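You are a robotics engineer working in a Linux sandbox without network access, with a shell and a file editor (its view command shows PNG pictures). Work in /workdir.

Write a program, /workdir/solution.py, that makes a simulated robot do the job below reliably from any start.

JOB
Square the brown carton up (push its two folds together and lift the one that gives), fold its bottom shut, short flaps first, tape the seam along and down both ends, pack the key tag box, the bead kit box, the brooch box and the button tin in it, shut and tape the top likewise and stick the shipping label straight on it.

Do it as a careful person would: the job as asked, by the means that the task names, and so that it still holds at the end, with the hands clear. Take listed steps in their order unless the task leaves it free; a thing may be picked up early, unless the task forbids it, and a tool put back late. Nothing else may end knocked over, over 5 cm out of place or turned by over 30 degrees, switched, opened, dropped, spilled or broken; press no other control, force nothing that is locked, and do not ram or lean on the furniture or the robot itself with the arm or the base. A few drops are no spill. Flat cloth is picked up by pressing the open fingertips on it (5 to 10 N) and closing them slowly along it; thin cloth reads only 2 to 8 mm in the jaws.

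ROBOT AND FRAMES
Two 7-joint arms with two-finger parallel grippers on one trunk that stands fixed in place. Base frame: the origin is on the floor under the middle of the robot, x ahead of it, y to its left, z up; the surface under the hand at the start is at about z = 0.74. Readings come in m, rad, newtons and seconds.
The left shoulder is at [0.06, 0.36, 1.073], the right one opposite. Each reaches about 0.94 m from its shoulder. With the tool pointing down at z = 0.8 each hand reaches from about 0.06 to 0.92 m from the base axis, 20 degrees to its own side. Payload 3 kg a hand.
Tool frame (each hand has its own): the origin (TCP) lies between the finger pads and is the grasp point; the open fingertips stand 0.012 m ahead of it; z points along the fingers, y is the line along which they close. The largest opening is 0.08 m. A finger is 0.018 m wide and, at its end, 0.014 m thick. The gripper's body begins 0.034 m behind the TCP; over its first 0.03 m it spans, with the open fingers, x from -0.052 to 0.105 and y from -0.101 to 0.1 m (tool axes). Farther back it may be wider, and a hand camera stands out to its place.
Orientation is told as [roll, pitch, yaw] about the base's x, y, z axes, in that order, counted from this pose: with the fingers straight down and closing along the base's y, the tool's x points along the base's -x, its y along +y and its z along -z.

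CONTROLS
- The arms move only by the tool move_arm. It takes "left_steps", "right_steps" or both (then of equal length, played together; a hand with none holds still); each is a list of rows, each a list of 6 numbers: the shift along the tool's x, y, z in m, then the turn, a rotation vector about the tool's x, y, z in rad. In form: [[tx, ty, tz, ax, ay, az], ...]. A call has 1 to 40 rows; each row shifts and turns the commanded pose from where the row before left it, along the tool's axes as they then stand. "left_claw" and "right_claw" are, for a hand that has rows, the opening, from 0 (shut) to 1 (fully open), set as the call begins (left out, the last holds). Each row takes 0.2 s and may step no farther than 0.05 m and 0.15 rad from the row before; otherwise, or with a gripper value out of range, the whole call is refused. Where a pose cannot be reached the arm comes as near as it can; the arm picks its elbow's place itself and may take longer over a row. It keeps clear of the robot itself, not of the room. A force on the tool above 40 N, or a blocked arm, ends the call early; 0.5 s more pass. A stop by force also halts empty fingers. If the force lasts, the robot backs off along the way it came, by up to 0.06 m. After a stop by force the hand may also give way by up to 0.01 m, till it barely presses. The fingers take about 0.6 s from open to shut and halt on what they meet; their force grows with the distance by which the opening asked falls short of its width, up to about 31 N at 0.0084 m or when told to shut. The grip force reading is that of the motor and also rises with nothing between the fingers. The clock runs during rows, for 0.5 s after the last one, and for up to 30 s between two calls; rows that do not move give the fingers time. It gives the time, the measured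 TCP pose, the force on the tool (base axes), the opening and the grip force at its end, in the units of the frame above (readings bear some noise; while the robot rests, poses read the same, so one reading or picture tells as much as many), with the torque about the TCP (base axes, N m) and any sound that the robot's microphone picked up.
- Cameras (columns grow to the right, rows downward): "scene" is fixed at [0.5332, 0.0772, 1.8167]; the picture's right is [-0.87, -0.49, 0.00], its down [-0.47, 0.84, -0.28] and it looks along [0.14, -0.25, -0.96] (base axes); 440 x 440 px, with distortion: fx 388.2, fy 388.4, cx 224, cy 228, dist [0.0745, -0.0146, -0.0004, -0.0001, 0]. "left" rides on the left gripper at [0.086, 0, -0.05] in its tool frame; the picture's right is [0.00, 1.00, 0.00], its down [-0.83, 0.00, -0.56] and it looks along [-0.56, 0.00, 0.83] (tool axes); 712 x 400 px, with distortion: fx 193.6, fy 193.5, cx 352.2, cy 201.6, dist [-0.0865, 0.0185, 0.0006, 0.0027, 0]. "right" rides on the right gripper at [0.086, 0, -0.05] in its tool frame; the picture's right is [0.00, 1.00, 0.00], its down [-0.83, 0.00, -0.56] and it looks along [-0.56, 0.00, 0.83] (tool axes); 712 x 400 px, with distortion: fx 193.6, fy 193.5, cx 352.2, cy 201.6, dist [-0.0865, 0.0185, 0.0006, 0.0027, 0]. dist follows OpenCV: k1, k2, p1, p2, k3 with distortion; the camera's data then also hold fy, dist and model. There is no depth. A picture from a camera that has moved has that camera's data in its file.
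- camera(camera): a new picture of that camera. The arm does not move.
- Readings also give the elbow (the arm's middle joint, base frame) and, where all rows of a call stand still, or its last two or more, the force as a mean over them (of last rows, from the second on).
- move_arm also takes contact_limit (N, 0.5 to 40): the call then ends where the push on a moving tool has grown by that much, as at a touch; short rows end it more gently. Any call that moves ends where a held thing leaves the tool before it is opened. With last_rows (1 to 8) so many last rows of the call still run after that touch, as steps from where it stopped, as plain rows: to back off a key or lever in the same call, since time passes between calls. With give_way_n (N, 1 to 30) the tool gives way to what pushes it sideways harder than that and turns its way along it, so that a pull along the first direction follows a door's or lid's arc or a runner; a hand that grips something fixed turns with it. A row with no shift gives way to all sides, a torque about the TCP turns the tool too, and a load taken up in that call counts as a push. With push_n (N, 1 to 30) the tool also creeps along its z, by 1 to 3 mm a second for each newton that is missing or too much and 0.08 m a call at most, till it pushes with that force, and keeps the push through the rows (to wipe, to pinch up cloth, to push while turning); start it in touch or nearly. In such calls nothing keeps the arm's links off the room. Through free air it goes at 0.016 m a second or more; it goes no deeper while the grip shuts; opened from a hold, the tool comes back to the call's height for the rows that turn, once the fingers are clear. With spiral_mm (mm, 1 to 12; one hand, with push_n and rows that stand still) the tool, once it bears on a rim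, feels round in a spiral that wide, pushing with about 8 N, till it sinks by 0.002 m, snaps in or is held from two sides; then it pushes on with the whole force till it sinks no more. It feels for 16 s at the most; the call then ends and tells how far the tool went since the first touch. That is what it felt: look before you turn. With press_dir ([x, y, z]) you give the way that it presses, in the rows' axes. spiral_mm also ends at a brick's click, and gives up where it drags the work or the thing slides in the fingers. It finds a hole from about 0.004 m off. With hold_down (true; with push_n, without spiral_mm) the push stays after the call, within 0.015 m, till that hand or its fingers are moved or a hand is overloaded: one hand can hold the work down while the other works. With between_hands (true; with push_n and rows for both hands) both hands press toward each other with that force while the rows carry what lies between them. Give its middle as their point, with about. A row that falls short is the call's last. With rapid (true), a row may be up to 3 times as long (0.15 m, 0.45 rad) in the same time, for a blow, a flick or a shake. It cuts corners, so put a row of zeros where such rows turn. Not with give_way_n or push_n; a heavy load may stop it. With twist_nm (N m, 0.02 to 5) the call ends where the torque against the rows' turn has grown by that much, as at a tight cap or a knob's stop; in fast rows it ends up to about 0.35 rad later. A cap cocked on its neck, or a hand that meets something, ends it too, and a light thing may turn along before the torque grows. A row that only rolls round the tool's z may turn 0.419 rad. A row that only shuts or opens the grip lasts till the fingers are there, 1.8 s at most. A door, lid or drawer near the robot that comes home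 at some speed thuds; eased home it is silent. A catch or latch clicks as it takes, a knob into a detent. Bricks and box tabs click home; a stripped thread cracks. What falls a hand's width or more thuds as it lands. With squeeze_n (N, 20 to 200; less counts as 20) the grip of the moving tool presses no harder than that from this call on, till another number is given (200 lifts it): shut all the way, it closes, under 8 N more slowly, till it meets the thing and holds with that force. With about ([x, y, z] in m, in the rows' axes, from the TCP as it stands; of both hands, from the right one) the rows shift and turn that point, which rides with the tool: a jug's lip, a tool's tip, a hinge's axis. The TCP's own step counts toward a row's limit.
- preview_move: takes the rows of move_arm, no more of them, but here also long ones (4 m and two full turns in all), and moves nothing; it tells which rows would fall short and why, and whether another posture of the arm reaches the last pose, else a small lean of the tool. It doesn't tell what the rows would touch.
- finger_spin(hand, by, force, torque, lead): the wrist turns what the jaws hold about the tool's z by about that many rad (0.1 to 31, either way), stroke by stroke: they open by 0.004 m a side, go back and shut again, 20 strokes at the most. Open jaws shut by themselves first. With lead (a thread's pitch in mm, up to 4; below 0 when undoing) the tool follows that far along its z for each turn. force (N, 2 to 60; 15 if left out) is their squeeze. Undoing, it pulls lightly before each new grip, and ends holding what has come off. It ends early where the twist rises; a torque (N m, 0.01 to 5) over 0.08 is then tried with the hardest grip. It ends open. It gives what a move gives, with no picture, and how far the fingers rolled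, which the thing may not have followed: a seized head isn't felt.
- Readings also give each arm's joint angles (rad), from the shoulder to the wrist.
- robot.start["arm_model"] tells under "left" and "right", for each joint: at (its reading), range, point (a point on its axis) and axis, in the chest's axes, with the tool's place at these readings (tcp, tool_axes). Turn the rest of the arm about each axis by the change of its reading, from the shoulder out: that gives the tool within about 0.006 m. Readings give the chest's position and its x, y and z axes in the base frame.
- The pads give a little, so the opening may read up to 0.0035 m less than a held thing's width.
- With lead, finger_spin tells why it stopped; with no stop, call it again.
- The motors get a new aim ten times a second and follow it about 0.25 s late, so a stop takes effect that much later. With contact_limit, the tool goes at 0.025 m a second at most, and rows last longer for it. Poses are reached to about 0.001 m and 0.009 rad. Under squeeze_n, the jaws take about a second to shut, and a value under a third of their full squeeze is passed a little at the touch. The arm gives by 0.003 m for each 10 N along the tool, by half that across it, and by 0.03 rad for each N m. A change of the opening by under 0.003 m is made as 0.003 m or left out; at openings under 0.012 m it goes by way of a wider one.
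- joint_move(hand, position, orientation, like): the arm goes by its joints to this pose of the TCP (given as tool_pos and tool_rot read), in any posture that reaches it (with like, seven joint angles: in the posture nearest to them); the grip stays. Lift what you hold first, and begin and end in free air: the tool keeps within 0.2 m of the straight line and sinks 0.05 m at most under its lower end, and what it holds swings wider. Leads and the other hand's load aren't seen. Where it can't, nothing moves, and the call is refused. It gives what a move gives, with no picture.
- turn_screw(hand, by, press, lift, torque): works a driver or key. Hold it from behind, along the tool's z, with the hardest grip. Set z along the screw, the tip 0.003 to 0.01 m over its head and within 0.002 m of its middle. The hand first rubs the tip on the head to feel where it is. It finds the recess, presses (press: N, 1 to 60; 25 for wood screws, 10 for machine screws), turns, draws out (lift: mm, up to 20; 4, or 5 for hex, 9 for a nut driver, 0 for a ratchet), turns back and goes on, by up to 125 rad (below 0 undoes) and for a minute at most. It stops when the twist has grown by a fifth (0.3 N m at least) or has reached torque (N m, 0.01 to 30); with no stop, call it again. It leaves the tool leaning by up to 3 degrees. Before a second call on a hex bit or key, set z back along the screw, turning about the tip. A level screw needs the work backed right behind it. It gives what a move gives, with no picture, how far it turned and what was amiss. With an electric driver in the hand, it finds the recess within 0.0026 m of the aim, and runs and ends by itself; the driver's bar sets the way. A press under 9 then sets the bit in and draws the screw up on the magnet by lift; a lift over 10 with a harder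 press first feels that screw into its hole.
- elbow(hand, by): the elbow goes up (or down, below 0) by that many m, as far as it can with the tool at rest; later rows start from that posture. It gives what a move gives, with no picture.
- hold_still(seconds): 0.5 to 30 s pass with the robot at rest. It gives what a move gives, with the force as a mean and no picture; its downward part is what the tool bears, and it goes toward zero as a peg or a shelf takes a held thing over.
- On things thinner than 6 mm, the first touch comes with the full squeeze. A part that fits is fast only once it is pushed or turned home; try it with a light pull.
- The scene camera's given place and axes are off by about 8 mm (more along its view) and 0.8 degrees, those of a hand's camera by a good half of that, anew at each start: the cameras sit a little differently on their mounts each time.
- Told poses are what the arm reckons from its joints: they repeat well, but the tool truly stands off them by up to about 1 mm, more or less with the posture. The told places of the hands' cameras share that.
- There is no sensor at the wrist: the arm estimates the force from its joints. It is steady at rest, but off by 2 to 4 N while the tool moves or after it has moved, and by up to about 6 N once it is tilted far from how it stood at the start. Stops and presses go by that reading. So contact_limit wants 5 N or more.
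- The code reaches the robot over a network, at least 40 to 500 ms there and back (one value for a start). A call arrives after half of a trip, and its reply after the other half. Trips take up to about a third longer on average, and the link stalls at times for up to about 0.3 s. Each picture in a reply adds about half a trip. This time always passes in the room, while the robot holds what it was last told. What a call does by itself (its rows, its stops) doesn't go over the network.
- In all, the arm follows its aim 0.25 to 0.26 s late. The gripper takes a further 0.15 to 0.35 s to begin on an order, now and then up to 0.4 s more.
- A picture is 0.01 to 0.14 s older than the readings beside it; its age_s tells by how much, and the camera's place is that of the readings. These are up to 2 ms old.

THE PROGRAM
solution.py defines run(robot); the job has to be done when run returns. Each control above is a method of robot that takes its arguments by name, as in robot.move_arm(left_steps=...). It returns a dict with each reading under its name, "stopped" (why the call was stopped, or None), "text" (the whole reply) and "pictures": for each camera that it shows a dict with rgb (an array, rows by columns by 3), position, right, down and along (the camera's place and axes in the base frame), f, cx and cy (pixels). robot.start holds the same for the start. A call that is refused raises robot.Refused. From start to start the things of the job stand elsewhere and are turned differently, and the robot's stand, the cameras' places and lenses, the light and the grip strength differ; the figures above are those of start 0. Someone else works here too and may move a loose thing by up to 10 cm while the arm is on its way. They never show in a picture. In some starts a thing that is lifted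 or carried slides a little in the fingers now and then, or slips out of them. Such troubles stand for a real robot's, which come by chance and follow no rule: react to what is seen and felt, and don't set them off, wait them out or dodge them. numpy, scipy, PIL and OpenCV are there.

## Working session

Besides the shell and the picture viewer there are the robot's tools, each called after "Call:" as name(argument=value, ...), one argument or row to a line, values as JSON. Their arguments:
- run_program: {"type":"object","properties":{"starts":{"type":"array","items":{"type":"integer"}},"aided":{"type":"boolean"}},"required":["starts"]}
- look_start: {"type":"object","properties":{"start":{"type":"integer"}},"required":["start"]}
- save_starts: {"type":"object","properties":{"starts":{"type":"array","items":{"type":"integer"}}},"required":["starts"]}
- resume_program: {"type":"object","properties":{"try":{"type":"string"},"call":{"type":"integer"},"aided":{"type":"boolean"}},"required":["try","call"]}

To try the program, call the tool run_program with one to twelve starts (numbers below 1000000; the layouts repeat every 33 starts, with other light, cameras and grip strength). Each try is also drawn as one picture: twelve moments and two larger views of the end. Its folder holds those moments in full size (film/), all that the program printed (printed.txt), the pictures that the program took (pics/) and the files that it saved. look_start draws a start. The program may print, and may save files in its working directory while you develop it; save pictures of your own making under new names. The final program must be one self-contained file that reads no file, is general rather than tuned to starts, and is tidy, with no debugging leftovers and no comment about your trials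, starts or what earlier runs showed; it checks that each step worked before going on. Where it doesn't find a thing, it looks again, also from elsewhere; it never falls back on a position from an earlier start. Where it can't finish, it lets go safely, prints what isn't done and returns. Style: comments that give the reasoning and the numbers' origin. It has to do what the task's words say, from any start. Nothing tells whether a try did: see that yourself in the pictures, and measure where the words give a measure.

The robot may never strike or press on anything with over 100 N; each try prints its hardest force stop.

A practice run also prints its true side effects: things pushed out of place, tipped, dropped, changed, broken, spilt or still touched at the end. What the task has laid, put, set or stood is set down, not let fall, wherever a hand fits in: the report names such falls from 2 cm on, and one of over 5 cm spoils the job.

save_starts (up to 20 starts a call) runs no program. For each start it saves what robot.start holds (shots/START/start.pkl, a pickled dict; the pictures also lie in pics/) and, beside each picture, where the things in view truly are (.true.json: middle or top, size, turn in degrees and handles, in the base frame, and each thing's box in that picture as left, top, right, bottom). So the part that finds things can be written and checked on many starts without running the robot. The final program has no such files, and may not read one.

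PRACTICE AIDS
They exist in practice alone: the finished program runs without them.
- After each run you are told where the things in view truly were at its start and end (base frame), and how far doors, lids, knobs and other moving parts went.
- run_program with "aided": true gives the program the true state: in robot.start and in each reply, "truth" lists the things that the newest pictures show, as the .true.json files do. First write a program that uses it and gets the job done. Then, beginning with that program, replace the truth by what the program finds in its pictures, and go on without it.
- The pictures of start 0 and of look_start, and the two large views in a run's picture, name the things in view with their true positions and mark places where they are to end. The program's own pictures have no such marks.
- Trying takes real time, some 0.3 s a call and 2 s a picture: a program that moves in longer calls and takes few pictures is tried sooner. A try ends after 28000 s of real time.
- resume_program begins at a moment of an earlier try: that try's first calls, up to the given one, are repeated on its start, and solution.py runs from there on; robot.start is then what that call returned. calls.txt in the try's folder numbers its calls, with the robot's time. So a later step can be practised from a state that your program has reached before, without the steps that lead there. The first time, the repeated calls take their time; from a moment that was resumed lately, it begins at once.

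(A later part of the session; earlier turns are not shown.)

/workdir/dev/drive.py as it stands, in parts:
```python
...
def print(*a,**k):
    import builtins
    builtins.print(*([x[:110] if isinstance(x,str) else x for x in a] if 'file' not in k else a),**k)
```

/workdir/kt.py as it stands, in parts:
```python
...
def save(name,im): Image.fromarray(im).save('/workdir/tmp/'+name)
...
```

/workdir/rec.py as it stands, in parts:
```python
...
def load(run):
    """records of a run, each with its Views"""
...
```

```bash
cd /workdir && tail -n 75 runs/111_start13/log.txt | cut -c1-210; echo; tail -n 90 runs/111_start18/log.txt | cut -c1-210
```

```text
#240 t581  R [0.614 -0.217 1.201] F[-0.3 1.3 -3.9] w0.0220 >> heard: snap
  INHAND#241 after [0.4 0.3 0.1] tilt 90 told 90.0
#242 t585  R [0.734 -0.397 1.076] F[-0.4 1.4 0.2] w0.0000 >> stopped in row 11 (right hand): the held thing left the tool; the commanded pose is now the measured one
FAILED taping the bottom Slipped('what was held has left the hand') arrive:305 < move:290 < put_gun:1534 < tape:1473 < watched:1825
  TRUTH#243  bbf=90 btf=0 bw=90 fbf=90 ftf=2 lbf=90 ltf=0 lw=90 rbf=90 carton [0.479, -0.161, 0.866] yaw -54.0 tilt 90
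#244 t587  L [0.486 -0.042 0.933] F[-0.5 0.7 2.8] w0.0798 
#245 t590  L [0.473 -0.025 1.014] F[0.5 0.8 -1.5] w0.0798 
#246 t592  R [0.734 -0.397 1.076] F[0 2.8 0.1] w0.0141 
#247 t594  R [0.718 -0.421 1.145] F[1.6 1.4 -0.8] w0.0141 
#248 t601  L [0.435 0.034 1.18] F[1.4 -0.6 0.5] w0.0798 
#249 t605  R [0.533 -0.3 1.18] F[-0.3 0.5 -0.2] w0.0141 
#250 t607  L [0.436 0.034 1.179] F[0.7 0.1 -0.6] w0.0798 R [0.534 -0.3 1.18] F[0.5 0.2 -0.7] w0.0794 
  SEE#252 box at [0.541 -0.117 -53.897] skew -2 flaps [85 89 92 89] e 0.8 -1.8 1.1 s0.56 true z0.866 [90 90 90 90] walls [90 90 90]
#253 t610  R [0.534 -0.3 1.18] F[0.3 0.2 -0.6] w0.0794 
#254 t616 joint_move R [0.602 -0.579 1.1] F[1.3 0.7 -0.3] w0.0794 q[-1.97 0.94 1.76 2.16 -0.94 0.88 -3.16] 
#255 t618  R [0.602 -0.579 0.939] F[0.4 1.4 0.4] w0.0794 
  SEE#256 gun at None NONE s0.25
#257 t625  R [0.533 -0.705 1.1] F[-0.2 1 0.2] w0.0794 
#258 t626  R [0.533 -0.705 1.064] F[0.7 0.5 0.7] w0.0794 
  SEE#259 gun at None s0.41
#260 t628  R [0.532 -0.706 1.1] F[0.7 1.1 0.3] w0.0794 
#261 t634 joint_move R [0.426 -0.733 1.167] F[0.8 2.4 -0.8] w0.0794 q[0.61 -0.64 -1.24 1.99 -0.28 1.28 -1.23] 
#262 t635  R [0.426 -0.733 1.168] F[0.9 2.4 -0.6] w0.0794 
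  SEE#263 gun at [0.808 -0.422 108.381] s0.56
#264 t640  R [0.663 -0.415 1.1] F[-1 1.2 0.4] w0.0794 
#265 t643  R [0.806 -0.448 0.965] F[0.6 1.7 -0.4] w0.0794 
FAILED taping the bottom Hindered('the right hand fell short') arrive:309 < move:290 < approach:1064 < take_gun:1494 < tape:1457
  TRUTH#266  bbf=90 fbf=90 lbf=90 lw=90 rbf=90 rtf=-1 rw=90 carton [0.479, -0.161, 0.866] yaw -54.0 tilt 90 gun [0.788, -0.44, 0.789] yaw 131.0 tilt 90
#267 t645  R [0.806 -0.448 0.966] F[-0.4 0.1 0.5] w0.0794 
#268 t646  R [0.806 -0.45 0.967] F[-0.5 1.4 -0.3] w0.0794 
#269 t648  L [0.437 0.033 1.179] F[-0.4 -0.8 0.9] w0.0798 
#270 t650  R [0.662 -0.417 1.1] F[-0.4 2.4 -0.6] w0.0794 
#271 t654 joint_move R [0.536 -0.3 1.18] F[-1.1 -0.2 -0.1] w0.0794 q[1.37 -0.76 -1.06 2.12 -0.35 1.3 -1.07] 
#272 t655  L [0.437 0.033 1.179] F[1.1 0.4 0.7] w0.0798 R [0.536 -0.3 1.18] F[-2 0.8 -0.4] w0.0794 
  SEE#274 box at [0.541 -0.117 -54.031] skew -2 flaps [84 88 91 89] e 1.0 -1.5 1.0 s0.58 true z0.866 [90 90 90 90] walls [90 90 90]
#275 t657  R [0.536 -0.3 1.18] F[-2.1 0.6 -0.2] w0.0794 
#276 t664 joint_move R [0.602 -0.58 1.1] F[-1.2 0.7 -1.1] w0.0794 q[-1.97 0.94 1.76 2.16 -0.94 0.88 -3.16] 
#277 t666  R [0.602 -0.579 0.939] F[-0.1 1.6 -0.4] w0.0794 
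  SEE#278 gun at None NONE s0.25
#279 t673  R [0.532 -0.705 1.1] F[1.9 2.2 -0.2] w0.0794 
#280 t674  R [0.533 -0.704 1.064] F[1.4 0.8 -0.5] w0.0794 
  SEE#281 gun at None s0.38
#282 t676  R [0.533 -0.706 1.1] F[0.2 1.3 -1.5] w0.0794 
#283 t682 joint_move R [0.426 -0.734 1.167] F[0.3 0.7 1.5] w0.0794 q[0.61 -0.64 -1.24 1.99 -0.27 1.29 -1.23] 
#284 t683  R [0.426 -0.734 1.168] F[0.3 0.8 1.7] w0.0794 
  SEE#285 gun at [0.807 -0.423 108.045] s0.54
#286 t685  R [0.426 -0.734 1.168] F[0.2 0.6 1.7] w0.0794 
#287 t689 joint_move R [0.663 -0.416 1.1] F[0.6 1.7 -1] w0.0794 q[0.71 0.72 -1.33 1.52 0.99 1.86 0.64] 
#288 t692  R [0.806 -0.45 0.965] F[0.1 1.5 -0.5] w0.0794 
FAILED taping the bottom Hindered('the right hand fell short') arrive:309 < move:290 < approach:1064 < take_gun:1494 < tape:1457
  TRUTH#289  bbf=90 fbf=90 lbf=90 lw=90 rbf=90 rtf=-1 rw=90 carton [0.479, -0.161, 0.866] yaw -54.0 tilt 90 gun [0.788, -0.44, 0.789] yaw 131.0 tilt 90
#290 t694  R [0.806 -0.45 0.965] F[0.4 1.5 -0.6] w0.0794 
#291 t695  R [0.806 -0.451 0.967] F[0 0.4 -1.4] w0.0794 
#292 t696  L [0.437 0.033 1.179] F[0.3 -1 0.3] w0.0798 
#293 t698  R [0.663 -0.417 1.099] F[-1.1 0.6 -2.9] w0.0794 
#294 t702 joint_move R [0.535 -0.3 1.181] F[-0.6 -0.1 -0.6] w0.0794 q[1.35 -0.74 -1.06 2.12 -0.32 1.3 -1.09] 
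#295 t703  L [0.437 0.033 1.179] F[0.1 -0.3 -0.3] w0.0798 R [0.535 -0.3 1.181] F[-0.1 0.4 -0.3] w0.0794 
  SEE#297 box at [0.541 -0.117 -53.956] skew -2 flaps [84 89 92 90] e 0.8 -1.5 1.1 s0.56 true z0.866 [90 90 90 90] walls [90 90 90]
#298 t706  R [0.535 -0.3 1.181] F[-0.2 0.4 -0.3] w0.0794 
#299 t712 joint_move R [0.602 -0.58 1.1] F[0.5 2.2 -1.4] w0.0794 q[-1.97 0.94 1.76 2.16 -0.94 0.88 -3.16] 
#300 t714  R [0.603 -0.579 0.939] F[1.2 1.2 0.4] w0.0794 
  SEE#301 gun at None NONE s0.26
#302 t721  R [0.532 -0.706 1.1] F[0.4 1.1 0] w0.0794 
#303 t722  R [0.533 -0.704 1.064] F[-0.4 1.4 0.5] w0.0794 
  SEE#304 gun at None s0.41
#305 t724  R [0.532 -0.705 1.1] F[0.5 1.4 -1.6] w0.0794 
#306 t730 joint_move R [0.426 -0.733 1.168] F[0.1 1.1 0.5] w0.0794 q[0.61 -0.64 -1.24 1.99 -0.27 1.29 -1.22] 
#307 t731  R [0.426 -0.733 1.168] F[0.7 1.5 0.8] w0.0794 
  SEE#308 gun at [0.806 -0.425 108.888] s0.50
#309 t733  R [0.426 -0.733 1.168] F[0.7 1.9 0.6] w0.0794 
#310 t737 joint_move R [0.662 -0.417 1.1] F[-0.7 2.4 -1.7] w0.0794 q[0.53 0.48 -0.96 1.54 0.74 1.69 0.75] 
#311 t740  R [0.805 -0.45 0.966] F[-1.5 1.6 0.4] w0.0794 
FAILED taping the bottom Hindered('the right hand fell short') arrive:309 < move:290 < approach:1064 < take_gun:1494 < tape:1457
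  TRUTH#312  bbf=90 fbf=90 lbf=90 lw=90 rbf=90 rtf=-1 rw=90 carton [0.479, -0.161, 0.866] yaw -54.0 tilt 90 gun [0.788, -0.44, 0.789] yaw 131.0 tilt 90
GAVE UP

#347 t716  R [0.548 -0.273 1.182] F[-1.1 0 0.3] w0.0800 
#348 t723 joint_move R [0.603 -0.479 1.1] F[-1.9 -0.5 -0.1] w0.0800 q[-1.98 0.76 1.85 2.3 -0.85 0.74 -3.01] 
#349 t729  L [0.491 -0.02 1.1] F[-0.3 0.3 -0.1] w0.0800 
#350 t730  L [0.49 -0.021 1.004] F[0 -2 0.7] w0.0800 
#351 t733  L [0.491 -0.021 0.934] F[1.6 0.3 13.7] w0.0800 
#352 t735  R [0.602 -0.479 1.1] F[-3.3 1.8 1.5] w0.0800 
#353 t742 joint_move R [0.602 -0.479 1.1] F[-2.4 0.1 1.6] w0.0800 q[1.33 -1.21 -1.27 2.25 -1.26 1.1 -2.8] 
#354 t743  R [0.602 -0.479 0.939] F[-1.8 2 1] w0.0800 
  SEE#355 gun at [0.638 -0.452 12.835] e 1.1 2.0 1.8 s0.81
#356 t746  R [0.602 -0.477 0.829] F[-1.1 -0.4 -0.2] w0.0499 
#357 t747  R [0.603 -0.476 0.77] F[-1.2 0.4 4.8] w0.0499 
#358 t749  R [0.602 -0.477 0.77] F[0.3 0.6 3.7] w0.0221 
#359 t750  R [0.602 -0.477 0.799] F[-1.4 0.7 -6.6] w0.0221 
#360 t759  R [0.743 -0.366 1.076] F[1.4 0.2 -3.9] w0.0221 
#361 t760  R [0.756 -0.355 1.075] F[-1.8 0.6 -0.5] w0.0221 
  INHAND#362 before [-1.6 1.2 -0.9] tilt 90 told 89.9
#363 t763  R [0.74 -0.332 0.942] F[-1.4 0.8 -4.2] w0.0221 
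#364 t764  R [0.739 -0.332 0.941] F[-0.3 -0.4 -3.7] w0.0221 
#365 t765  R [0.737 -0.33 0.941] F[-0.1 -0.7 -4.3] w0.0221 
#366 t767  R [0.735 -0.326 0.941] F[-1.6 0.2 -5.8] w0.0221 
#367 t768  R [0.732 -0.323 0.941] F[1.9 0.8 -4.5] w0.0221 
#368 t769  R [0.73 -0.322 0.941] F[1.4 -3.1 -2.5] w0.0221 
#369 t770  R [0.729 -0.321 0.941] F[4.9 -4.4 -1.5] w0.0221 
#370 t772  R [0.728 -0.321 0.941] F[5.2 -5.7 -3.4] w0.0221 
#371 t774  R [0.727 -0.32 0.988] F[3.1 -4.9 -4.9] w0.0221 >> heard: rip, rip
#372 t776  R [0.729 -0.318 1.014] F[-0.4 2 0] w0.0000 >> heard: snap | stopped in row 5 (right hand): the held thing left the tool; the commanded pose is now the measured one
FAILED taping the bottom Slipped('what was held has left the hand') arrive:305 < move:290 < run_tape:1521 < run_tape:1807 < tape:1472
  TRUTH#373  bbf=90 btf=0 bw=92 fbf=90 ftf=-0 lbf=91 rbf=90 rtf=-0 rw=88 carton [0.61, -0.046, 0.866] yaw 128.0 tilt 90
#374 t778  L [0.491 -0.021 0.934] F[-0.7 0 0.6] w0.0800 
#375 t780  L [0.478 -0.005 1.014] F[0.1 -0.1 -3.6] w0.0800 
#376 t781  R [0.729 -0.318 1.014] F[-1.1 0.3 -0.6] w0.0139 
#377 t784  R [0.714 -0.344 1.083] F[0.9 -0.1 0.1] w0.0139 
#378 t790  L [0.443 0.057 1.18] F[1.4 -0.5 -1.5] w0.0800 
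#379 t794  R [0.548 -0.276 1.181] F[0.2 0.2 0] w0.0139 
#380 t795  L [0.443 0.057 1.18] F[-1.5 -0.8 1.5] w0.0800 R [0.548 -0.275 1.18] F[-2.3 0.1 -0.9] w0.0796 
  SEE#382 box at [0.547 -0.093 -51.765] skew 0 flaps [84 82 88 92] e -0.0 -1.4 1.4 s0.58 true z0.866 [91 90 90 90] walls [88 92 88]
#383 t797  R [0.548 -0.275 1.18] F[-2.3 0.1 -0.8] w0.0796 
#384 t800 joint_move R [0.603 -0.477 1.1] F[-3 1.3 -1] w0.0796 q[1.24 -0.96 -1.3 2.27 -1.04 0.89 -2.93] 
#385 t802  R [0.602 -0.477 0.939] F[-2.8 0.5 -1] w0.0796 
  SEE#386 gun at None NONE s0.22
#387 t809  R [0.533 -0.603 1.1] F[-0.2 -0.3 0.7] w0.0796 
#388 t810  R [0.533 -0.602 1.063] F[-1.1 1.2 0.4] w0.0796 
  SEE#389 gun at None NONE s0.39
#390 t812  R [0.426 -0.629 1.167] F[-0.6 -0.4 -0.3] w0.0796 
#391 t813  R [0.426 -0.63 1.167] F[-0.8 -0.4 1] w0.0796 
  SEE#392 gun at [0.814 -0.346 121.234] s0.48
#393 t814  R [0.426 -0.63 1.167] F[-0.9 -0.6 0.9] w0.0796 
#394 t818 joint_move R [0.656 -0.35 1.1] F[-0.4 1.1 0.3] w0.0796 q[2.4 -0.41 -2.37 1.57 0.14 1.53 1.02] 
#395 t821  R [0.799 -0.366 0.98] F[1.2 -0.3 -0.6] w0.0796 
FAILED taping the bottom Hindered('the right hand fell short') arrive:309 < move:290 < approach:1064 < take_gun:1494 < tape:1457
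  TRUTH#396  bbf=90 bw=92 fbf=90 lbf=91 ltf=0 lw=88 rbf=90 rw=88 carton [0.609, -0.046, 0.866] yaw 128.0 tilt 90 gun [0.79, -0.36, 0.789] yaw 146.0 tilt 90
#397 t822  R [0.799 -0.366 0.98] F[0.5 -1.2 -1.3] w0.0796 
#398 t823  R [0.799 -0.367 0.982] F[-0.8 -0.3 1.6] w0.0796 
#399 t824  L [0.442 0.057 1.18] F[0.7 -0.6 1.4] w0.0800 
#400 t826  R [0.658 -0.35 1.1] F[-0.4 -0.2 0.8] w0.0796 
#401 t831 joint_move R [0.547 -0.276 1.179] F[1 -1.1 0.2] w0.0796 q[1.42 -0.67 -1.09 2.08 -0.28 1.28 -1.12] 
#402 t832  L [0.443 0.057 1.179] F[-0.8 -1.1 0.6] w0.0800 R [0.547 -0.276 1.179] F[0.8 -1 0.4] w0.0796 
  SEE#404 box at [0.547 -0.093 -51.826] skew -0 flaps [83 82 87 92] e -0.1 -1.3 1.3 s0.52 true z0.866 [91 90 90 90] walls [88 92 88]
#405 t837  R [0.603 -0.477 1.1] F[-1.1 1.2 2.7] w0.0796 
#406 t838  R [0.603 -0.477 0.939] F[-2.2 0 -0.1] w0.0796 
  SEE#407 gun at None NONE s0.20
#408 t845  R [0.534 -0.602 1.1] F[-1.1 0 1.1] w0.0796 
#409 t846  R [0.534 -0.602 1.064] F[-2.9 0.7 1.8] w0.0796 
  SEE#410 gun at None NONE s0.39
#411 t848  R [0.426 -0.63 1.167] F[-0.9 1.3 -0.2] w0.0796 
#412 t849  R [0.426 -0.63 1.167] F[-0.3 0.8 -1.4] w0.0796 
  SEE#413 gun at [0.814 -0.347 121.698] s0.46
#414 t851  R [0.426 -0.63 1.167] F[-0.2 0.9 -1.3] w0.0796 
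#415 t857 joint_move R [0.656 -0.351 1.1] F[-2.5 -0.3 0.7] w0.0796 q[-2.65 -0.41 2.4 1.54 0.6 1.67 0.7] 
#416 t859  R [0.788 -0.365 0.989] F[-0.2 -0.4 -0.4] w0.0796 
FAILED taping the bottom Hindered('the right hand fell short') arrive:309 < move:290 < approach:1064 < take_gun:1494 < tape:1457
  TRUTH#417  bbf=90 bw=92 fbf=90 lbf=91 ltf=0 lw=88 rbf=90 rw=88 carton [0.609, -0.046, 0.866] yaw 128.0 tilt 90 gun [0.79, -0.36, 0.789] yaw 146.0 tilt 90
#418 t860  R [0.788 -0.366 0.99] F[-0.5 -0.5 0.1] w0.0796 
#419 t861  R [0.788 -0.367 0.995] F[0.4 0.2 -0.3] w0.0796 
#420 t862  L [0.443 0.057 1.179] F[1.3 0.4 1] w0.0800 
#421 t864  R [0.657 -0.353 1.1] F[0.7 -0.3 1.6] w0.0796 
#422 t871 joint_move R [0.547 -0.276 1.18] F[1.2 1.2 0.6] w0.0796 q[1.42 -0.68 -1.09 2.08 -0.28 1.27 -1.12] 
#423 t872  L [0.442 0.057 1.18] F[-0.4 -1.6 1] w0.0800 R [0.547 -0.276 1.18] F[1.4 1.2 0.6] w0.0796 
  SEE#425 box at [0.547 -0.093 -51.815] skew -0 flaps [83 82 87 92] e -0.1 -1.5 1.3 s0.57 true z0.866 [91 90 90 90] walls [88 92 88]
#426 t877  R [0.603 -0.477 1.1] F[-0.7 2.6 1.1] w0.0796 
#427 t879  R [0.603 -0.476 0.939] F[-2.3 -0.8 0.7] w0.0796 
  SEE#428 gun at None NONE s0.22
#429 t885  R [0.533 -0.602 1.099] F[-1.3 1.6 2.8] w0.0796 
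#430 t886  R [0.534 -0.602 1.063] F[0.3 -0.5 0.8] w0.0796 
  SEE#431 gun at [0.789 -0.281 -117.156] e -1.1 78.9 96.8 s0.46
#432 t890  R [0.644 -0.278 1.101] F[-2.3 -1.4 -0.3] w0.0796 
#433 t892  R [0.756 -0.249 0.978] F[-0.4 -0.6 0.3] w0.0796 
FAILED taping the bottom Hindered('the right hand fell short') arrive:309 < move:290 < approach:1064 < take_gun:1494 < tape:1457
  TRUTH#434  bbf=90 bw=92 fbf=90 ftf=-0 lbf=91 ltf=0 lw=88 rbf=90 rw=88 carton [0.609, -0.046, 0.866] yaw 128.0 tilt 90 gun [0.79, -0.36, 0.789] yaw 146.0 tilt 90
GAVE UP
```

View /workdir/runs/111_start13/film.png

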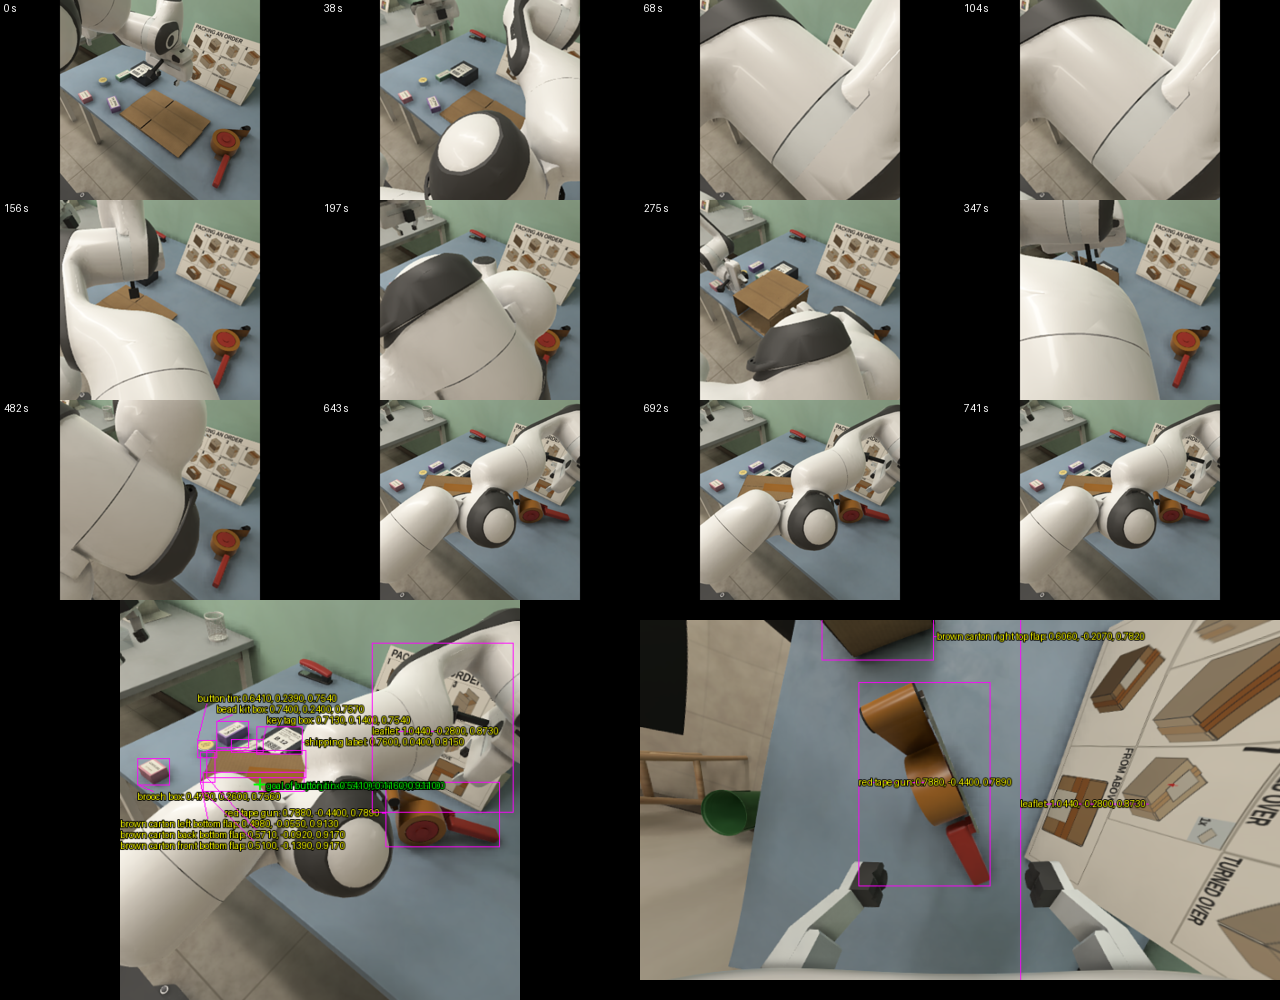

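```bash
cd /workdir && cat v.py; ls shots/0 shots/0/pics; ls runs/111_start0 runs/107_start9; ls pics | head; python3 - <<'E'
import json
for t in json.load(open('/workdir/shots/0/pics/000_right.true.json')): 
    if 'gun' in str(t): print(t)
E
find runs -name "*.png" | grep -v film.png | wc -l; df -h /workdir | tail -1
```

```text
import sys, numpy as np
from PIL import Image, ImageDraw
# usage: v.py out cols scale file[:x0,y0,x1,y1][:r180] ...
out,cols,scale=sys.argv[1],int(sys.argv[2]),float(sys.argv[3])
ims=[]
for f in sys.argv[4:]:
    p=f.split(':'); im=Image.open(p[0]).convert('RGB')
    for q in p[1:]:
        if q[0]=='r': im=im.rotate(int(q[1:]),expand=True)
        else: im=im.crop(tuple(map(int,q.split(','))))
    im=im.resize((int(im.width*scale),int(im.height*scale)),Image.LANCZOS)
    ImageDraw.Draw(im).text((3,3),p[0].split('/')[-1],fill='yellow')
    ims.append(im)
w=max(i.width for i in ims);h=max(i.height for i in ims)
o=Image.new('RGB',(w*cols,h*((len(ims)+cols-1)//cols)))
for k,i in enumerate(ims): o.paste(i,(w*(k%cols),h*(k//cols)))
o.save(out)
shots/0:
pics
start.pkl

shots/0/pics:
000_left.json
000_left.png
000_left.true.json
000_right.json
000_right.png
000_right.true.json
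000_scene.json
000_scene.png
000_scene.true.json
runs/107_start9:
calls.txt
film.png
log.txt
printed.txt
record.pkl
solution.py
state_00.pkl
state_01.pkl
state_02.pkl
state_03.pkl
state_04.pkl
state_05.pkl
state_06.pkl
state_07.pkl
state_08.pkl
state_09.pkl
state_10.pkl
state_11.pkl

runs/111_start0:
calls.txt
film.png
log.txt
printed.txt
record.pkl
solution.py
state_00.pkl
state_01.pkl
state_02.pkl
state_03.pkl
state_04.pkl
state_05.pkl
state_06.pkl
state_07.pkl
state_08.pkl
state_09.pkl
state_10.pkl
state_11.pkl
1
/dev/vda        252G  1.7G   80G   3% /
```

```bash
cd /workdir && grep -n -B3 -A12 "^#82 " runs/111_start13/log.txt | cut -c1-230; grep -E "FAILED|STEP" runs/111_start13/log.txt runs/111_start18/log.txt | cut -c1-200
```

```text
81-#79 t179  L [0.545 0.098 0.752] F[0.6 -0.8 1.7] w0.0403 R [0.559 -0.316 0.752] F[-0.3 0.7 0.7] w0.0395 
82-#80 t180  L [0.546 0.084 0.752] F[-2.1 14.8 3.6] w0.0399 R [0.559 -0.303 0.752] F[-1.5 -13.7 3.2] w0.0395 
83-#81 t183  L [0.546 0.083 0.791] F[-0.3 16.8 0.8] w0.0403 R [0.559 -0.303 0.752] F[-0.7 -13.1 2.6] w0.0395 
84:#82 t185  L [0.546 0.081 0.79] F[0.5 0.4 1.1] w0.0403 R [0.559 -0.302 0.752] F[0.1 -0.7 0.5] w0.0395 >> stopped in row 8 (left hand): the force on the tool passed its limit at 40 N (the readings are from after the stop); the co
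85-FAILED squaring the carton up Trouble('stopped in row 8 (left hand): the force on the tool passed its limit at 40 N (the readings are from after the s arrive:307 < move:290 < square_up:1326 < watched:1825
86-  TRUTH#83  bbf=0 btf=0 bw=178 lbf=0 ltf=0 lw=2 rbf=0 rtf=0 rw=2 carton [0.55, -0.034, 0.742] yaw -88.0 tilt 0
87-#84 t187  L [0.547 0.082 0.79] F[0.4 0.3 1.2] w0.0543 
88-#85 t190  L [0.547 0.081 0.881] F[1 -0.7 -0.1] w0.0543 
89-#86 t192  R [0.559 -0.303 0.753] F[-0.5 -0.9 0.7] w0.0536 
90-#87 t194  R [0.559 -0.303 0.842] F[-0.9 0.9 -2.4] w0.0536 
91-#88 t197  L [0.544 0.099 1.1] F[0.9 -0.8 -0.1] w0.0543 
92-#89 t199  R [0.557 -0.318 1.1] F[-0.8 1.3 -1] w0.0536 
93-#90 t201  L [0.544 0.097 0.852] F[0.6 -0.4 1.4] w0.0802 R [0.557 -0.318 0.852] F[-0.4 0.3 1.2] w0.0794 
94-  SEE#92 flat at [0.552 -0.108 -87.613] e -0.5 0.9 0.4 s0.66
95-#93 t206  L [0.543 0.099 0.756] F[0.2 -0.2 1.8] w0.0403 R [0.561 -0.315 0.756] F[-1.3 0.5 -0.4] w0.0395 
96-#94 t208  L [0.543 0.099 0.752] F[-0.6 0.1 2.6] w0.0403 R [0.561 -0.315 0.752] F[-0.2 0.8 -0.7] w0.0395 
runs/111_start13/log.txt:STEP 0 looking at the table call 0 t0 site [0.62 -0.11]
runs/111_start13/log.txt:STEP 1 making room call 19 t37 site [0.62 -0.11]
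runs/111_start13/log.txt:STEP 2 squaring the carton up call 71 t158 site [0.55 -0.11]
runs/111_start13/log.txt:FAILED squaring the carton up Trouble('stopped in row 8 (left hand): the force on the tool passed its limit at 40 N (the readings are from after the s arrive:307 < move:290 < 
runs/111_start13/log.txt:STEP 3 standing it bottom up call 113 t259 site [0.55 -0.11]
runs/111_start13/log.txt:STEP 4 folding the bottom call 129 t304 site [0.55 -0.11]
runs/111_start13/log.txt:STEP 5 taping the bottom call 181 t434 site [0.55 -0.11]
runs/111_start13/log.txt:FAILED taping the bottom Slipped('what was held has left the hand') arrive:305 < move:290 < put_gun:1534 < tape:1473 < watched:1825
runs/111_start13/log.txt:FAILED taping the bottom Hindered('the right hand fell short') arrive:309 < move:290 < approach:1064 < take_gun:1494 < tape:1457
runs/111_start13/log.txt:FAILED taping the bottom Hindered('the right hand fell short') arrive:309 < move:290 < approach:1064 < take_gun:1494 < tape:1457
runs/111_start13/log.txt:FAILED taping the bottom Hindered('the right hand fell short') arrive:309 < move:290 < approach:1064 < take_gun:1494 < tape:1457
runs/111_start18/log.txt:STEP 0 looking at the table call 0 t0 site [0.62 -0.11]
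runs/111_start18/log.txt:STEP 1 making room call 19 t34 site [0.62 -0.11]
runs/111_start18/log.txt:STEP 2 squaring the carton up call 85 t174 site [0.55 -0.09]
runs/111_start18/log.txt:STEP 3 standing it bottom up call 111 t232 site [0.55 -0.09]
runs/111_start18/log.txt:STEP 4 folding the bottom call 125 t270 site [0.55 -0.09]
runs/111_start18/log.txt:STEP 5 taping the bottom call 176 t383 site [0.55 -0.09]
runs/111_start18/log.txt:FAILED taping the bottom Slipped('what was held has left the hand') arrive:305 < move:290 < take_gun:1506 < tape:1471 < watched:1825
runs/111_start18/log.txt:FAILED taping the bottom Slipped('what was held has left the hand') arrive:305 < move:290 < put_gun:1537 < tape:1473 < watched:1825
runs/111_start18/log.txt:FAILED taping the bottom Slipped('what was held has left the hand') arrive:305 < move:290 < run_tape:1521 < run_tape:1807 < tape:1472
runs/111_start18/log.txt:FAILED taping the bottom Hindered('the right hand fell short') arrive:309 < move:290 < approach:1064 < take_gun:1494 < tape:1457
runs/111_start18/log.txt:FAILED taping the bottom Hindered('the right hand fell short') arrive:309 < move:290 < approach:1064 < take_gun:1494 < tape:1457
runs/111_start18/log.txt:FAILED taping the bottom Hindered('the right hand fell short') arrive:309 < move:290 < approach:1064 < take_gun:1494 < tape:1457
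```

```bash
cd /workdir && for r in runs/1{06,07,08,09,10,11}_start*; do awk -v r=$r '/^STEP 2/{f=1;n=0} /^STEP 3/{f=0} f&&/0\.79[0-9]?\] F|0\.78[0-9]\] F/&&/ L .* R /{ if(n<2||r~/111_start13/) print r, $0; n++}' $r/log.txt; done | cut -c1-150; sed -n 95,104p runs/111_start13/log.txt | cut -c1-150
```

```text
runs/106_start19 #88 t193  L [0.603 0.098 0.784] F[-0.3 -0.1 -1] w0.0597 R [0.606 -0.317 0.782] F[-1.4 -1.7 -1.3] w0.0397 
runs/106_start19 #91 t198  L [0.604 0.083 0.792] F[0.1 13.6 0.6] w0.0397 R [0.606 -0.304 0.753] F[-4.2 -13.4 -1.6] w0.0397 
runs/106_start24 #67 t141  L [0.612 0.109 0.782] F[0.9 0.7 0.7] w0.0554 R [0.616 -0.305 0.782] F[0.3 -0.4 -0.8] w0.0398 
runs/106_start24 #70 t146  L [0.613 0.094 0.792] F[1.7 11.7 1] w0.0403 R [0.616 -0.292 0.752] F[0 -12 0.5] w0.0398 
runs/106_start4 #89 t166  L [0.528 0.108 0.782] F[-0.6 -0.1 -0.9] w0.0422 R [0.548 -0.306 0.782] F[-0.4 0.9 -0.3] w0.0394 
runs/106_start4 #92 t171  L [0.53 0.092 0.79] F[-1.1 13.4 -1] w0.0394 R [0.548 -0.294 0.753] F[0.2 -16.4 1.9] w0.0394 
runs/106_start9 #93 t207  L [0.535 0.116 0.782] F[0.7 -0.9 -0.3] w0.0598 R [0.591 -0.295 0.782] F[0.8 0.2 -0.4] w0.0398 
runs/106_start9 #96 t212  L [0.538 0.1 0.791] F[-2.4 14.1 -0.9] w0.0399 R [0.589 -0.282 0.752] F[1.6 -14.3 0.6] w0.0398 
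runs/107_start18 #92 t187  L [0.555 0.121 0.784] F[-0.8 -1.2 1.3] w0.0498 R [0.552 -0.293 0.782] F[0 0.5 -0.4] w0.0400 
runs/107_start18 #95 t192  L [0.556 0.106 0.792] F[-0.3 11.4 0.8] w0.0399 R [0.552 -0.28 0.752] F[-1.3 -14.9 2.3] w0.0399 
runs/107_start9 #93 t205  L [0.535 0.116 0.781] F[-0.6 -0.7 0.6] w0.0600 R [0.593 -0.294 0.782] F[-1.2 0.2 0] w0.0399 
runs/107_start9 #96 t211  L [0.539 0.1 0.791] F[-2.3 12.7 0.7] w0.0401 R [0.591 -0.282 0.752] F[2.4 -14.2 -0.6] w0.0399 
runs/108_start18 #102 t199  L [0.559 0.121 0.782] F[0.5 -1.4 1.6] w0.0549 R [0.551 -0.292 0.782] F[-0.1 0.7 0.6] w0.0398 
runs/108_start18 #105 t204  L [0.559 0.106 0.791] F[-0.3 11.4 -0.2] w0.0400 R [0.552 -0.279 0.753] F[0.6 -12.6 3.5] w0.0398 
runs/108_start19 #89 t188  L [0.595 0.096 0.782] F[0.8 0.1 0.3] w0.0608 R [0.611 -0.318 0.782] F[-2.7 1.5 1] w0.0400 
runs/108_start19 #92 t194  L [0.597 0.081 0.792] F[-0.9 13.5 0.3] w0.0397 R [0.611 -0.305 0.753] F[-3.3 -14.4 -1.2] w0.0400 
runs/108_start22 #93 t208  L [0.574 0.096 0.784] F[-0.5 0.2 -0.9] w0.0497 R [0.59 -0.318 0.782] F[-1.8 -2.1 -0.1] w0.0400 
runs/108_start22 #96 t213  L [0.576 0.082 0.792] F[-1.2 12.2 -0.1] w0.0398 R [0.59 -0.304 0.752] F[-1.6 -13.7 -1.8] w0.0400 
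runs/108_start4 #110 t192  L [0.531 0.107 0.783] F[0.2 -0.4 0.2] w0.0408 R [0.546 -0.306 0.782] F[-0.3 -0.4 -1] w0.0401 
runs/108_start4 #113 t197  L [0.533 0.093 0.791] F[-1.1 16.9 -0.5] w0.0408 R [0.547 -0.293 0.753] F[-0.3 -15 4] w0.0401 
runs/109_start19 #89 t189  L [0.59 0.096 0.783] F[-0.1 1.5 -0.6] w0.0599 R [0.613 -0.316 0.782] F[-2.1 1.7 -1.2] w0.0397 
runs/109_start19 #101 t209  L [0.59 0.097 0.782] F[-0.2 0.7 -0.2] w0.0599 R [0.612 -0.316 0.782] F[-3.6 -0.3 -0.5] w0.0397 
runs/109_start4 #89 t161  L [0.522 0.117 0.784] F[0.1 -1.1 0.2] w0.0422 R [0.549 -0.296 0.782] F[-0.9 0.1 -0.6] w0.0394 
runs/109_start4 #92 t166  L [0.525 0.102 0.792] F[-1.7 14 -1] w0.0394 R [0.549 -0.283 0.753] F[-1.5 -12.7 4.1] w0.0398 
runs/110_start19 #92 t195  L [0.598 0.081 0.791] F[-0.9 15.9 -0.4] w0.0400 R [0.609 -0.305 0.752] F[-3.3 -17.9 2.1] w0.0397 
runs/110_start19 #93 t199  L [0.598 0.08 0.791] F[-2 23.6 1.8] w0.0400 R [0.609 -0.305 0.752] F[-4.9 -27.6 3.6] w0.0397 
runs/110_start4 #92 t168  L [0.533 0.102 0.791] F[-0.4 14.5 -0.8] w0.0391 R [0.545 -0.284 0.753] F[-1 -15.4 4.4] w0.0398 
runs/110_start4 #93 t172  L [0.533 0.1 0.79] F[-0.7 23.4 1.6] w0.0391 R [0.545 -0.284 0.753] F[-1.7 -26.1 5.7] w0.0398 
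runs/111_start0 #89 t168  L [0.612 0.081 0.793] F[-1.2 12.3 -2.6] w0.0399 R [0.635 -0.304 0.752] F[-0.4 -11.8 2.1] w0.0399 
runs/111_start0 #90 t172  L [0.613 0.08 0.792] F[-2.1 17.4 -0.9] w0.0399 R [0.635 -0.304 0.752] F[0.2 -19.8 0.2] w0.0399 
runs/111_start13 #81 t183  L [0.546 0.083 0.791] F[-0.3 16.8 0.8] w0.0403 R [0.559 -0.303 0.752] F[-0.7 -13.1 2.6] w0.0395 
runs/111_start13 #82 t185  L [0.546 0.081 0.79] F[0.5 0.4 1.1] w0.0403 R [0.559 -0.302 0.752] F[0.1 -0.7 0.5] w0.0395 >> stopped in row 8 (left hand):
runs/111_start13 #96 t212  L [0.544 0.084 0.791] F[-1.1 14.4 -0.7] w0.0403 R [0.561 -0.302 0.752] F[-0.6 -15 3.9] w0.0395 
runs/111_start13 #97 t216  L [0.545 0.083 0.792] F[-1.4 22.7 2.2] w0.0403 R [0.561 -0.302 0.752] F[-0.3 -24.4 5.2] w0.0395 
runs/111_start18 #95 t192  L [0.561 0.105 0.791] F[-1.4 14.8 -0.5] w0.0400 R [0.552 -0.28 0.752] F[-2.6 -16.2 6.6] w0.0400 
runs/111_start18 #96 t196  L [0.561 0.103 0.791] F[-0.6 21.9 2.1] w0.0400 R [0.552 -0.28 0.752] F[-2.2 -25.8 7.5] w0.0400 
runs/111_start22 #93 t210  L [0.577 0.082 0.792] F[-1.7 12.1 -1.8] w0.0398 R [0.59 -0.304 0.752] F[-2.8 -15.2 0.3] w0.0400 
runs/111_start22 #94 t215  L [0.578 0.081 0.792] F[-2.5 21.1 -0.4] w0.0398 R [0.591 -0.303 0.752] F[-3.4 -23.8 0.5] w0.0400 
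#93 t206  L [0.543 0.099 0.756] F[0.2 -0.2 1.8] w0.0403 R [0.561 -0.315 0.756] F[-1.3 0.5 -0.4] w0.0395 
#94 t208  L [0.543 0.099 0.752] F[-0.6 0.1 2.6] w0.0403 R [0.561 -0.315 0.752] F[-0.2 0.8 -0.7] w0.0395 
#95 t210  L [0.545 0.086 0.752] F[-1.2 13.8 1.6] w0.0403 R [0.561 -0.302 0.752] F[-1.9 -13.8 5.1] w0.0395 
#96 t212  L [0.544 0.084 0.791] F[-1.1 14.4 -0.7] w0.0403 R [0.561 -0.302 0.752] F[-0.6 -15 3.9] w0.0395 
#97 t216  L [0.545 0.083 0.792] F[-1.4 22.7 2.2] w0.0403 R [0.561 -0.302 0.752] F[-0.3 -24.4 5.2] w0.0395 
#98 t220  L [0.545 0.08 0.753] F[-1.7 12.6 6.3] w0.0403 R [0.561 -0.296 0.808] F[1.3 -11.2 1.5] w0.0395 
#99 t225  L [0.546 0.037 0.766] F[-0.3 7.4 -2.6] w0.0403 R [0.559 -0.251 0.896] F[-1.5 -6.2 5.9] w0.0395 
#100 t229  L [0.546 0.058 0.767] F[0.5 1 -1.2] w0.0403 R [0.556 -0.182 0.9] F[2.1 0.6 9.6] w0.0395 
#101 t230  R [0.556 -0.181 0.899] F[-0.1 1 14.4] w0.0395 
#102 t234  L [0.539 0.188 0.916] F[0.5 -0.7 -0.2] w0.0403 
```

```bash
cd /workdir && python3 - <<'E'
import json,glob
from PIL import Image
out=[]
for s in range(33):
    for c in ('right','scene'):
        T=json.load(open('shots/%d/pics/000_%s.true.json'%(s,c)))
        T=T['things'] if isinstance(T,dict) and 'things' in T else T
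        for t in T:
            if isinstance(t,dict) and 'gun' in t.get('name',''):
                b=t['box']; out.append(((b[2]-b[0])*(b[3]-b[1]),s,c,b,t))
out.sort(key=lambda x:-x[0])
print(out[0][4])
sel=[o for o in out if o[2]=='right'][:3]+[o for o in out if o[2]=='scene'][:3]
o=Image.new('RGB',(1350,900))
for k,(a,s,c,b,t) in enumerate(sel):
    im=Image.open('shots/%d/pics/000_%s.png'%(s,c)); cx,cy=(b[0]+b[2])//2,(b[1]+b[3])//2
    o.paste(im.crop((cx-75,cy-75,cx+75,cy+75)).resize((450,450),Image.LANCZOS),(450*(k%3),450*(k//3))); print(s,c,b)
o.save('tmp/a.png')
E
```

```text
Traceback (most recent call last):
  File "<stdin>", line 10, in <module>
KeyError: 'box'
```

View /workdir/tmp/a.png

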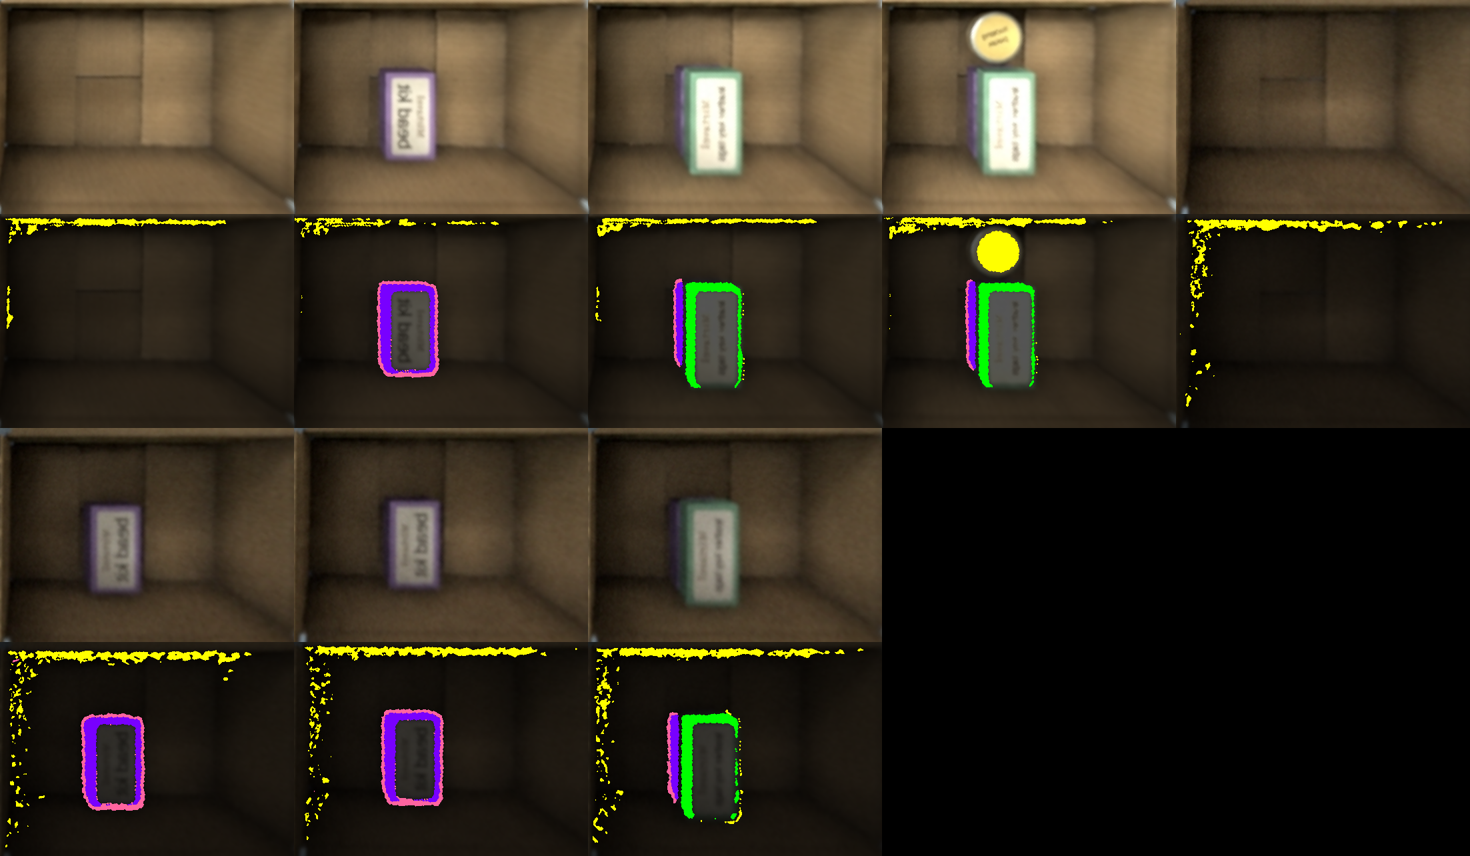

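```bash
cd /workdir && python3 - <<'E'
import json,glob
from PIL import Image
out=[]
for s in range(33):
    for c in ('right','scene'):
        T=json.load(open('shots/%d/pics/000_%s.true.json'%(s,c)))
        T=T['things'] if isinstance(T,dict) and 'things' in T else T
        for t in T:
            if isinstance(t,dict) and 'gun' in t.get('name',''):
                b=[v for k,v in t.items() if isinstance(v,list) and len(v)==4][0]; out.append(((b[2]-b[0])*(b[3]-b[1]),s,c,b,t))
out.sort(key=lambda x:-x[0])
print(out[0][4])
sel=[o for o in out if o[2]=='right'][:3]+[o for o in out if o[2]=='scene'][:3]
o=Image.new('RGB',(1350,900))
for k,(a,s,c,b,t) in enumerate(sel):
    im=Image.open('shots/%d/pics/000_%s.png'%(s,c)); cx,cy=(b[0]+b[2])//2,(b[1]+b[3])//2
    o.paste(im.crop((cx-95,cy-95,cx+95,cy+95)).resize((450,450),Image.LANCZOS),(450*(k%3),450*(k//3))); print(s,c,b)
o.save('tmp/a.png')
E
```

```text
Traceback (most recent call last):
  File "<stdin>", line 10, in <module>
IndexError: list index out of range
```

View /workdir/tmp/a.png

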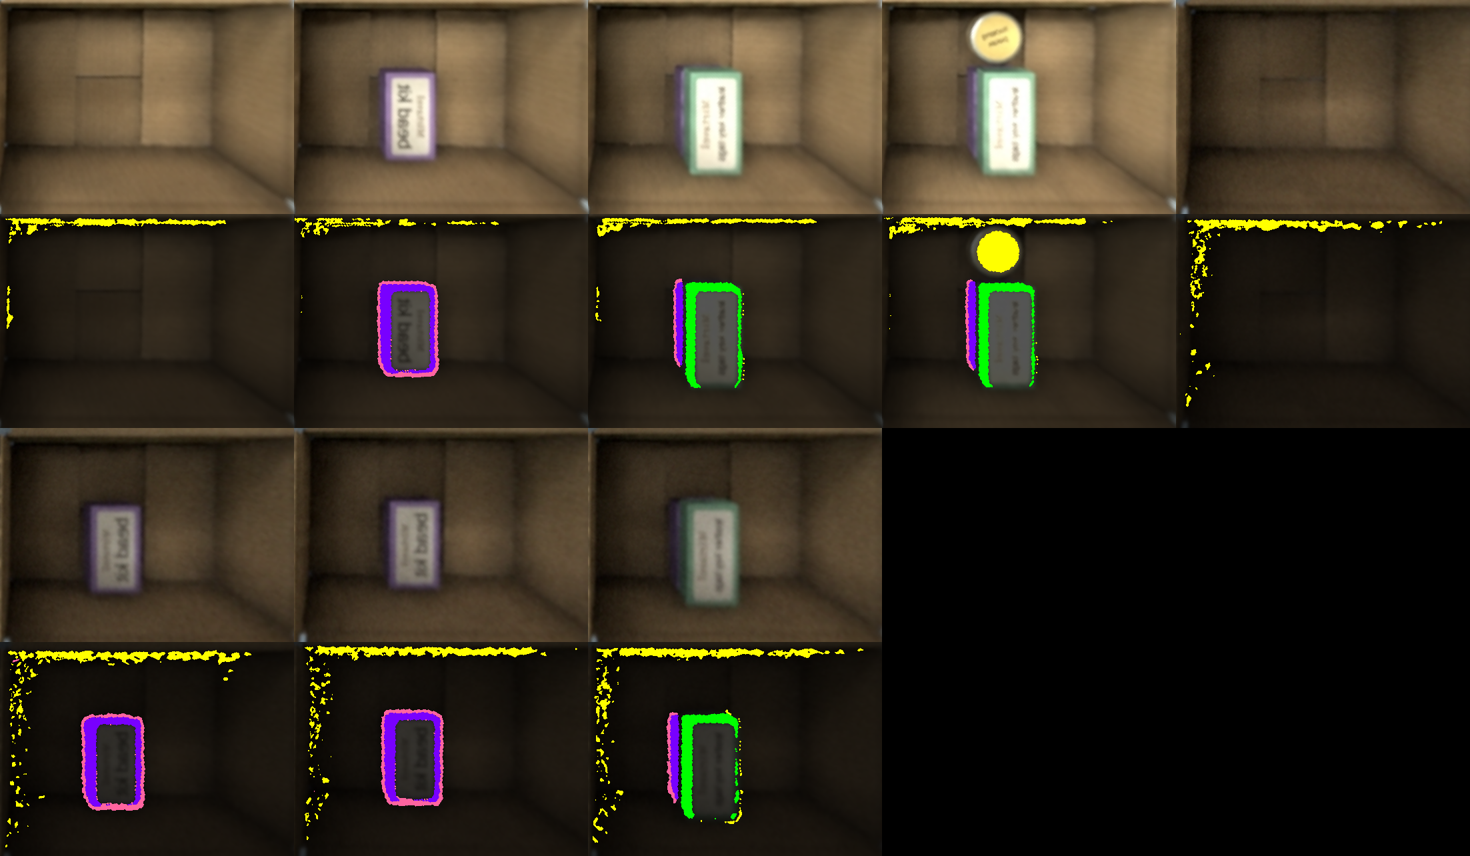

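```bash
cd /workdir && python3 - <<'E'
import json
T=json.load(open('shots/0/pics/000_scene.true.json'))
print(type(T), T.keys() if isinstance(T,dict) else '')
T=T['things'] if isinstance(T,dict) and 'things' in T else T
for t in T:
    if 'gun' in str(t): print(t)
E
```

```text
<class 'dict'> dict_keys(['time_s', 'things'])
```

```bash
cd /workdir && python3 - <<'E'
import json
from PIL import Image
out=[]
for s in range(33):
    for c in ('right','scene'):
        for t in json.load(open('shots/%d/pics/000_%s.true.json'%(s,c)))['things']:
            if 'gun' in t.get('name',''): out.append((s,c,t))
print(len(out)); print(out[0]); print(out[5])
E
```

```text
22
(1, 'right', {'name': 'red tape gun', 'centre': [0.682, -0.465, 0.769], 'size': [0.307, 0.125, 0.058], 'yaw': 4.0, 'tilt': 0, 'foot_top_z': [0.74, 0.798], 'handles': [[0.59, -0.488, 0.769]], 'box': [191, 149, 283, 265]})
(4, 'scene', {'name': 'red tape gun', 'centre': [0.596, -0.574, 0.769], 'size': [0.307, 0.125, 0.058], 'yaw': 10.0, 'tilt': 0, 'foot_top_z': [0.74, 0.798], 'handles': [[0.507, -0.607, 0.769]]})
```

```bash
cd /workdir && python3 - <<'E'
import json
from PIL import Image
out=[]
for s in range(33):
    for c in ('right','scene'):
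        for t in json.load(open('shots/%d/pics/000_%s.true.json'%(s,c)))['things']:
            if 'gun' in t.get('name','') and 'box' in t:
                b=t['box']; out.append(((b[2]-b[0])*(b[3]-b[1]),s,c,b))
out.sort(key=lambda x:-x[0])
o=Image.new('RGB',(1350,900))
for k,(a,s,c,b) in enumerate(out[:6]):
    im=Image.open('shots/%d/pics/000_%s.png'%(s,c)); cx,cy=(b[0]+b[2])//2,(b[1]+b[3])//2
    o.paste(im.crop((cx-85,cy-85,cx+85,cy+85)).resize((450,450),Image.LANCZOS),(450*(k%3),450*(k//3))); print(s,c,b)
o.save('tmp/a.png')
E
```

```text
4 right [111, 50, 261, 244]
3 right [132, 55, 280, 241]
16 right [85, 93, 237, 272]
5 right [170, 72, 293, 249]
20 right [146, 137, 268, 284]
18 right [146, 114, 261, 262]
```

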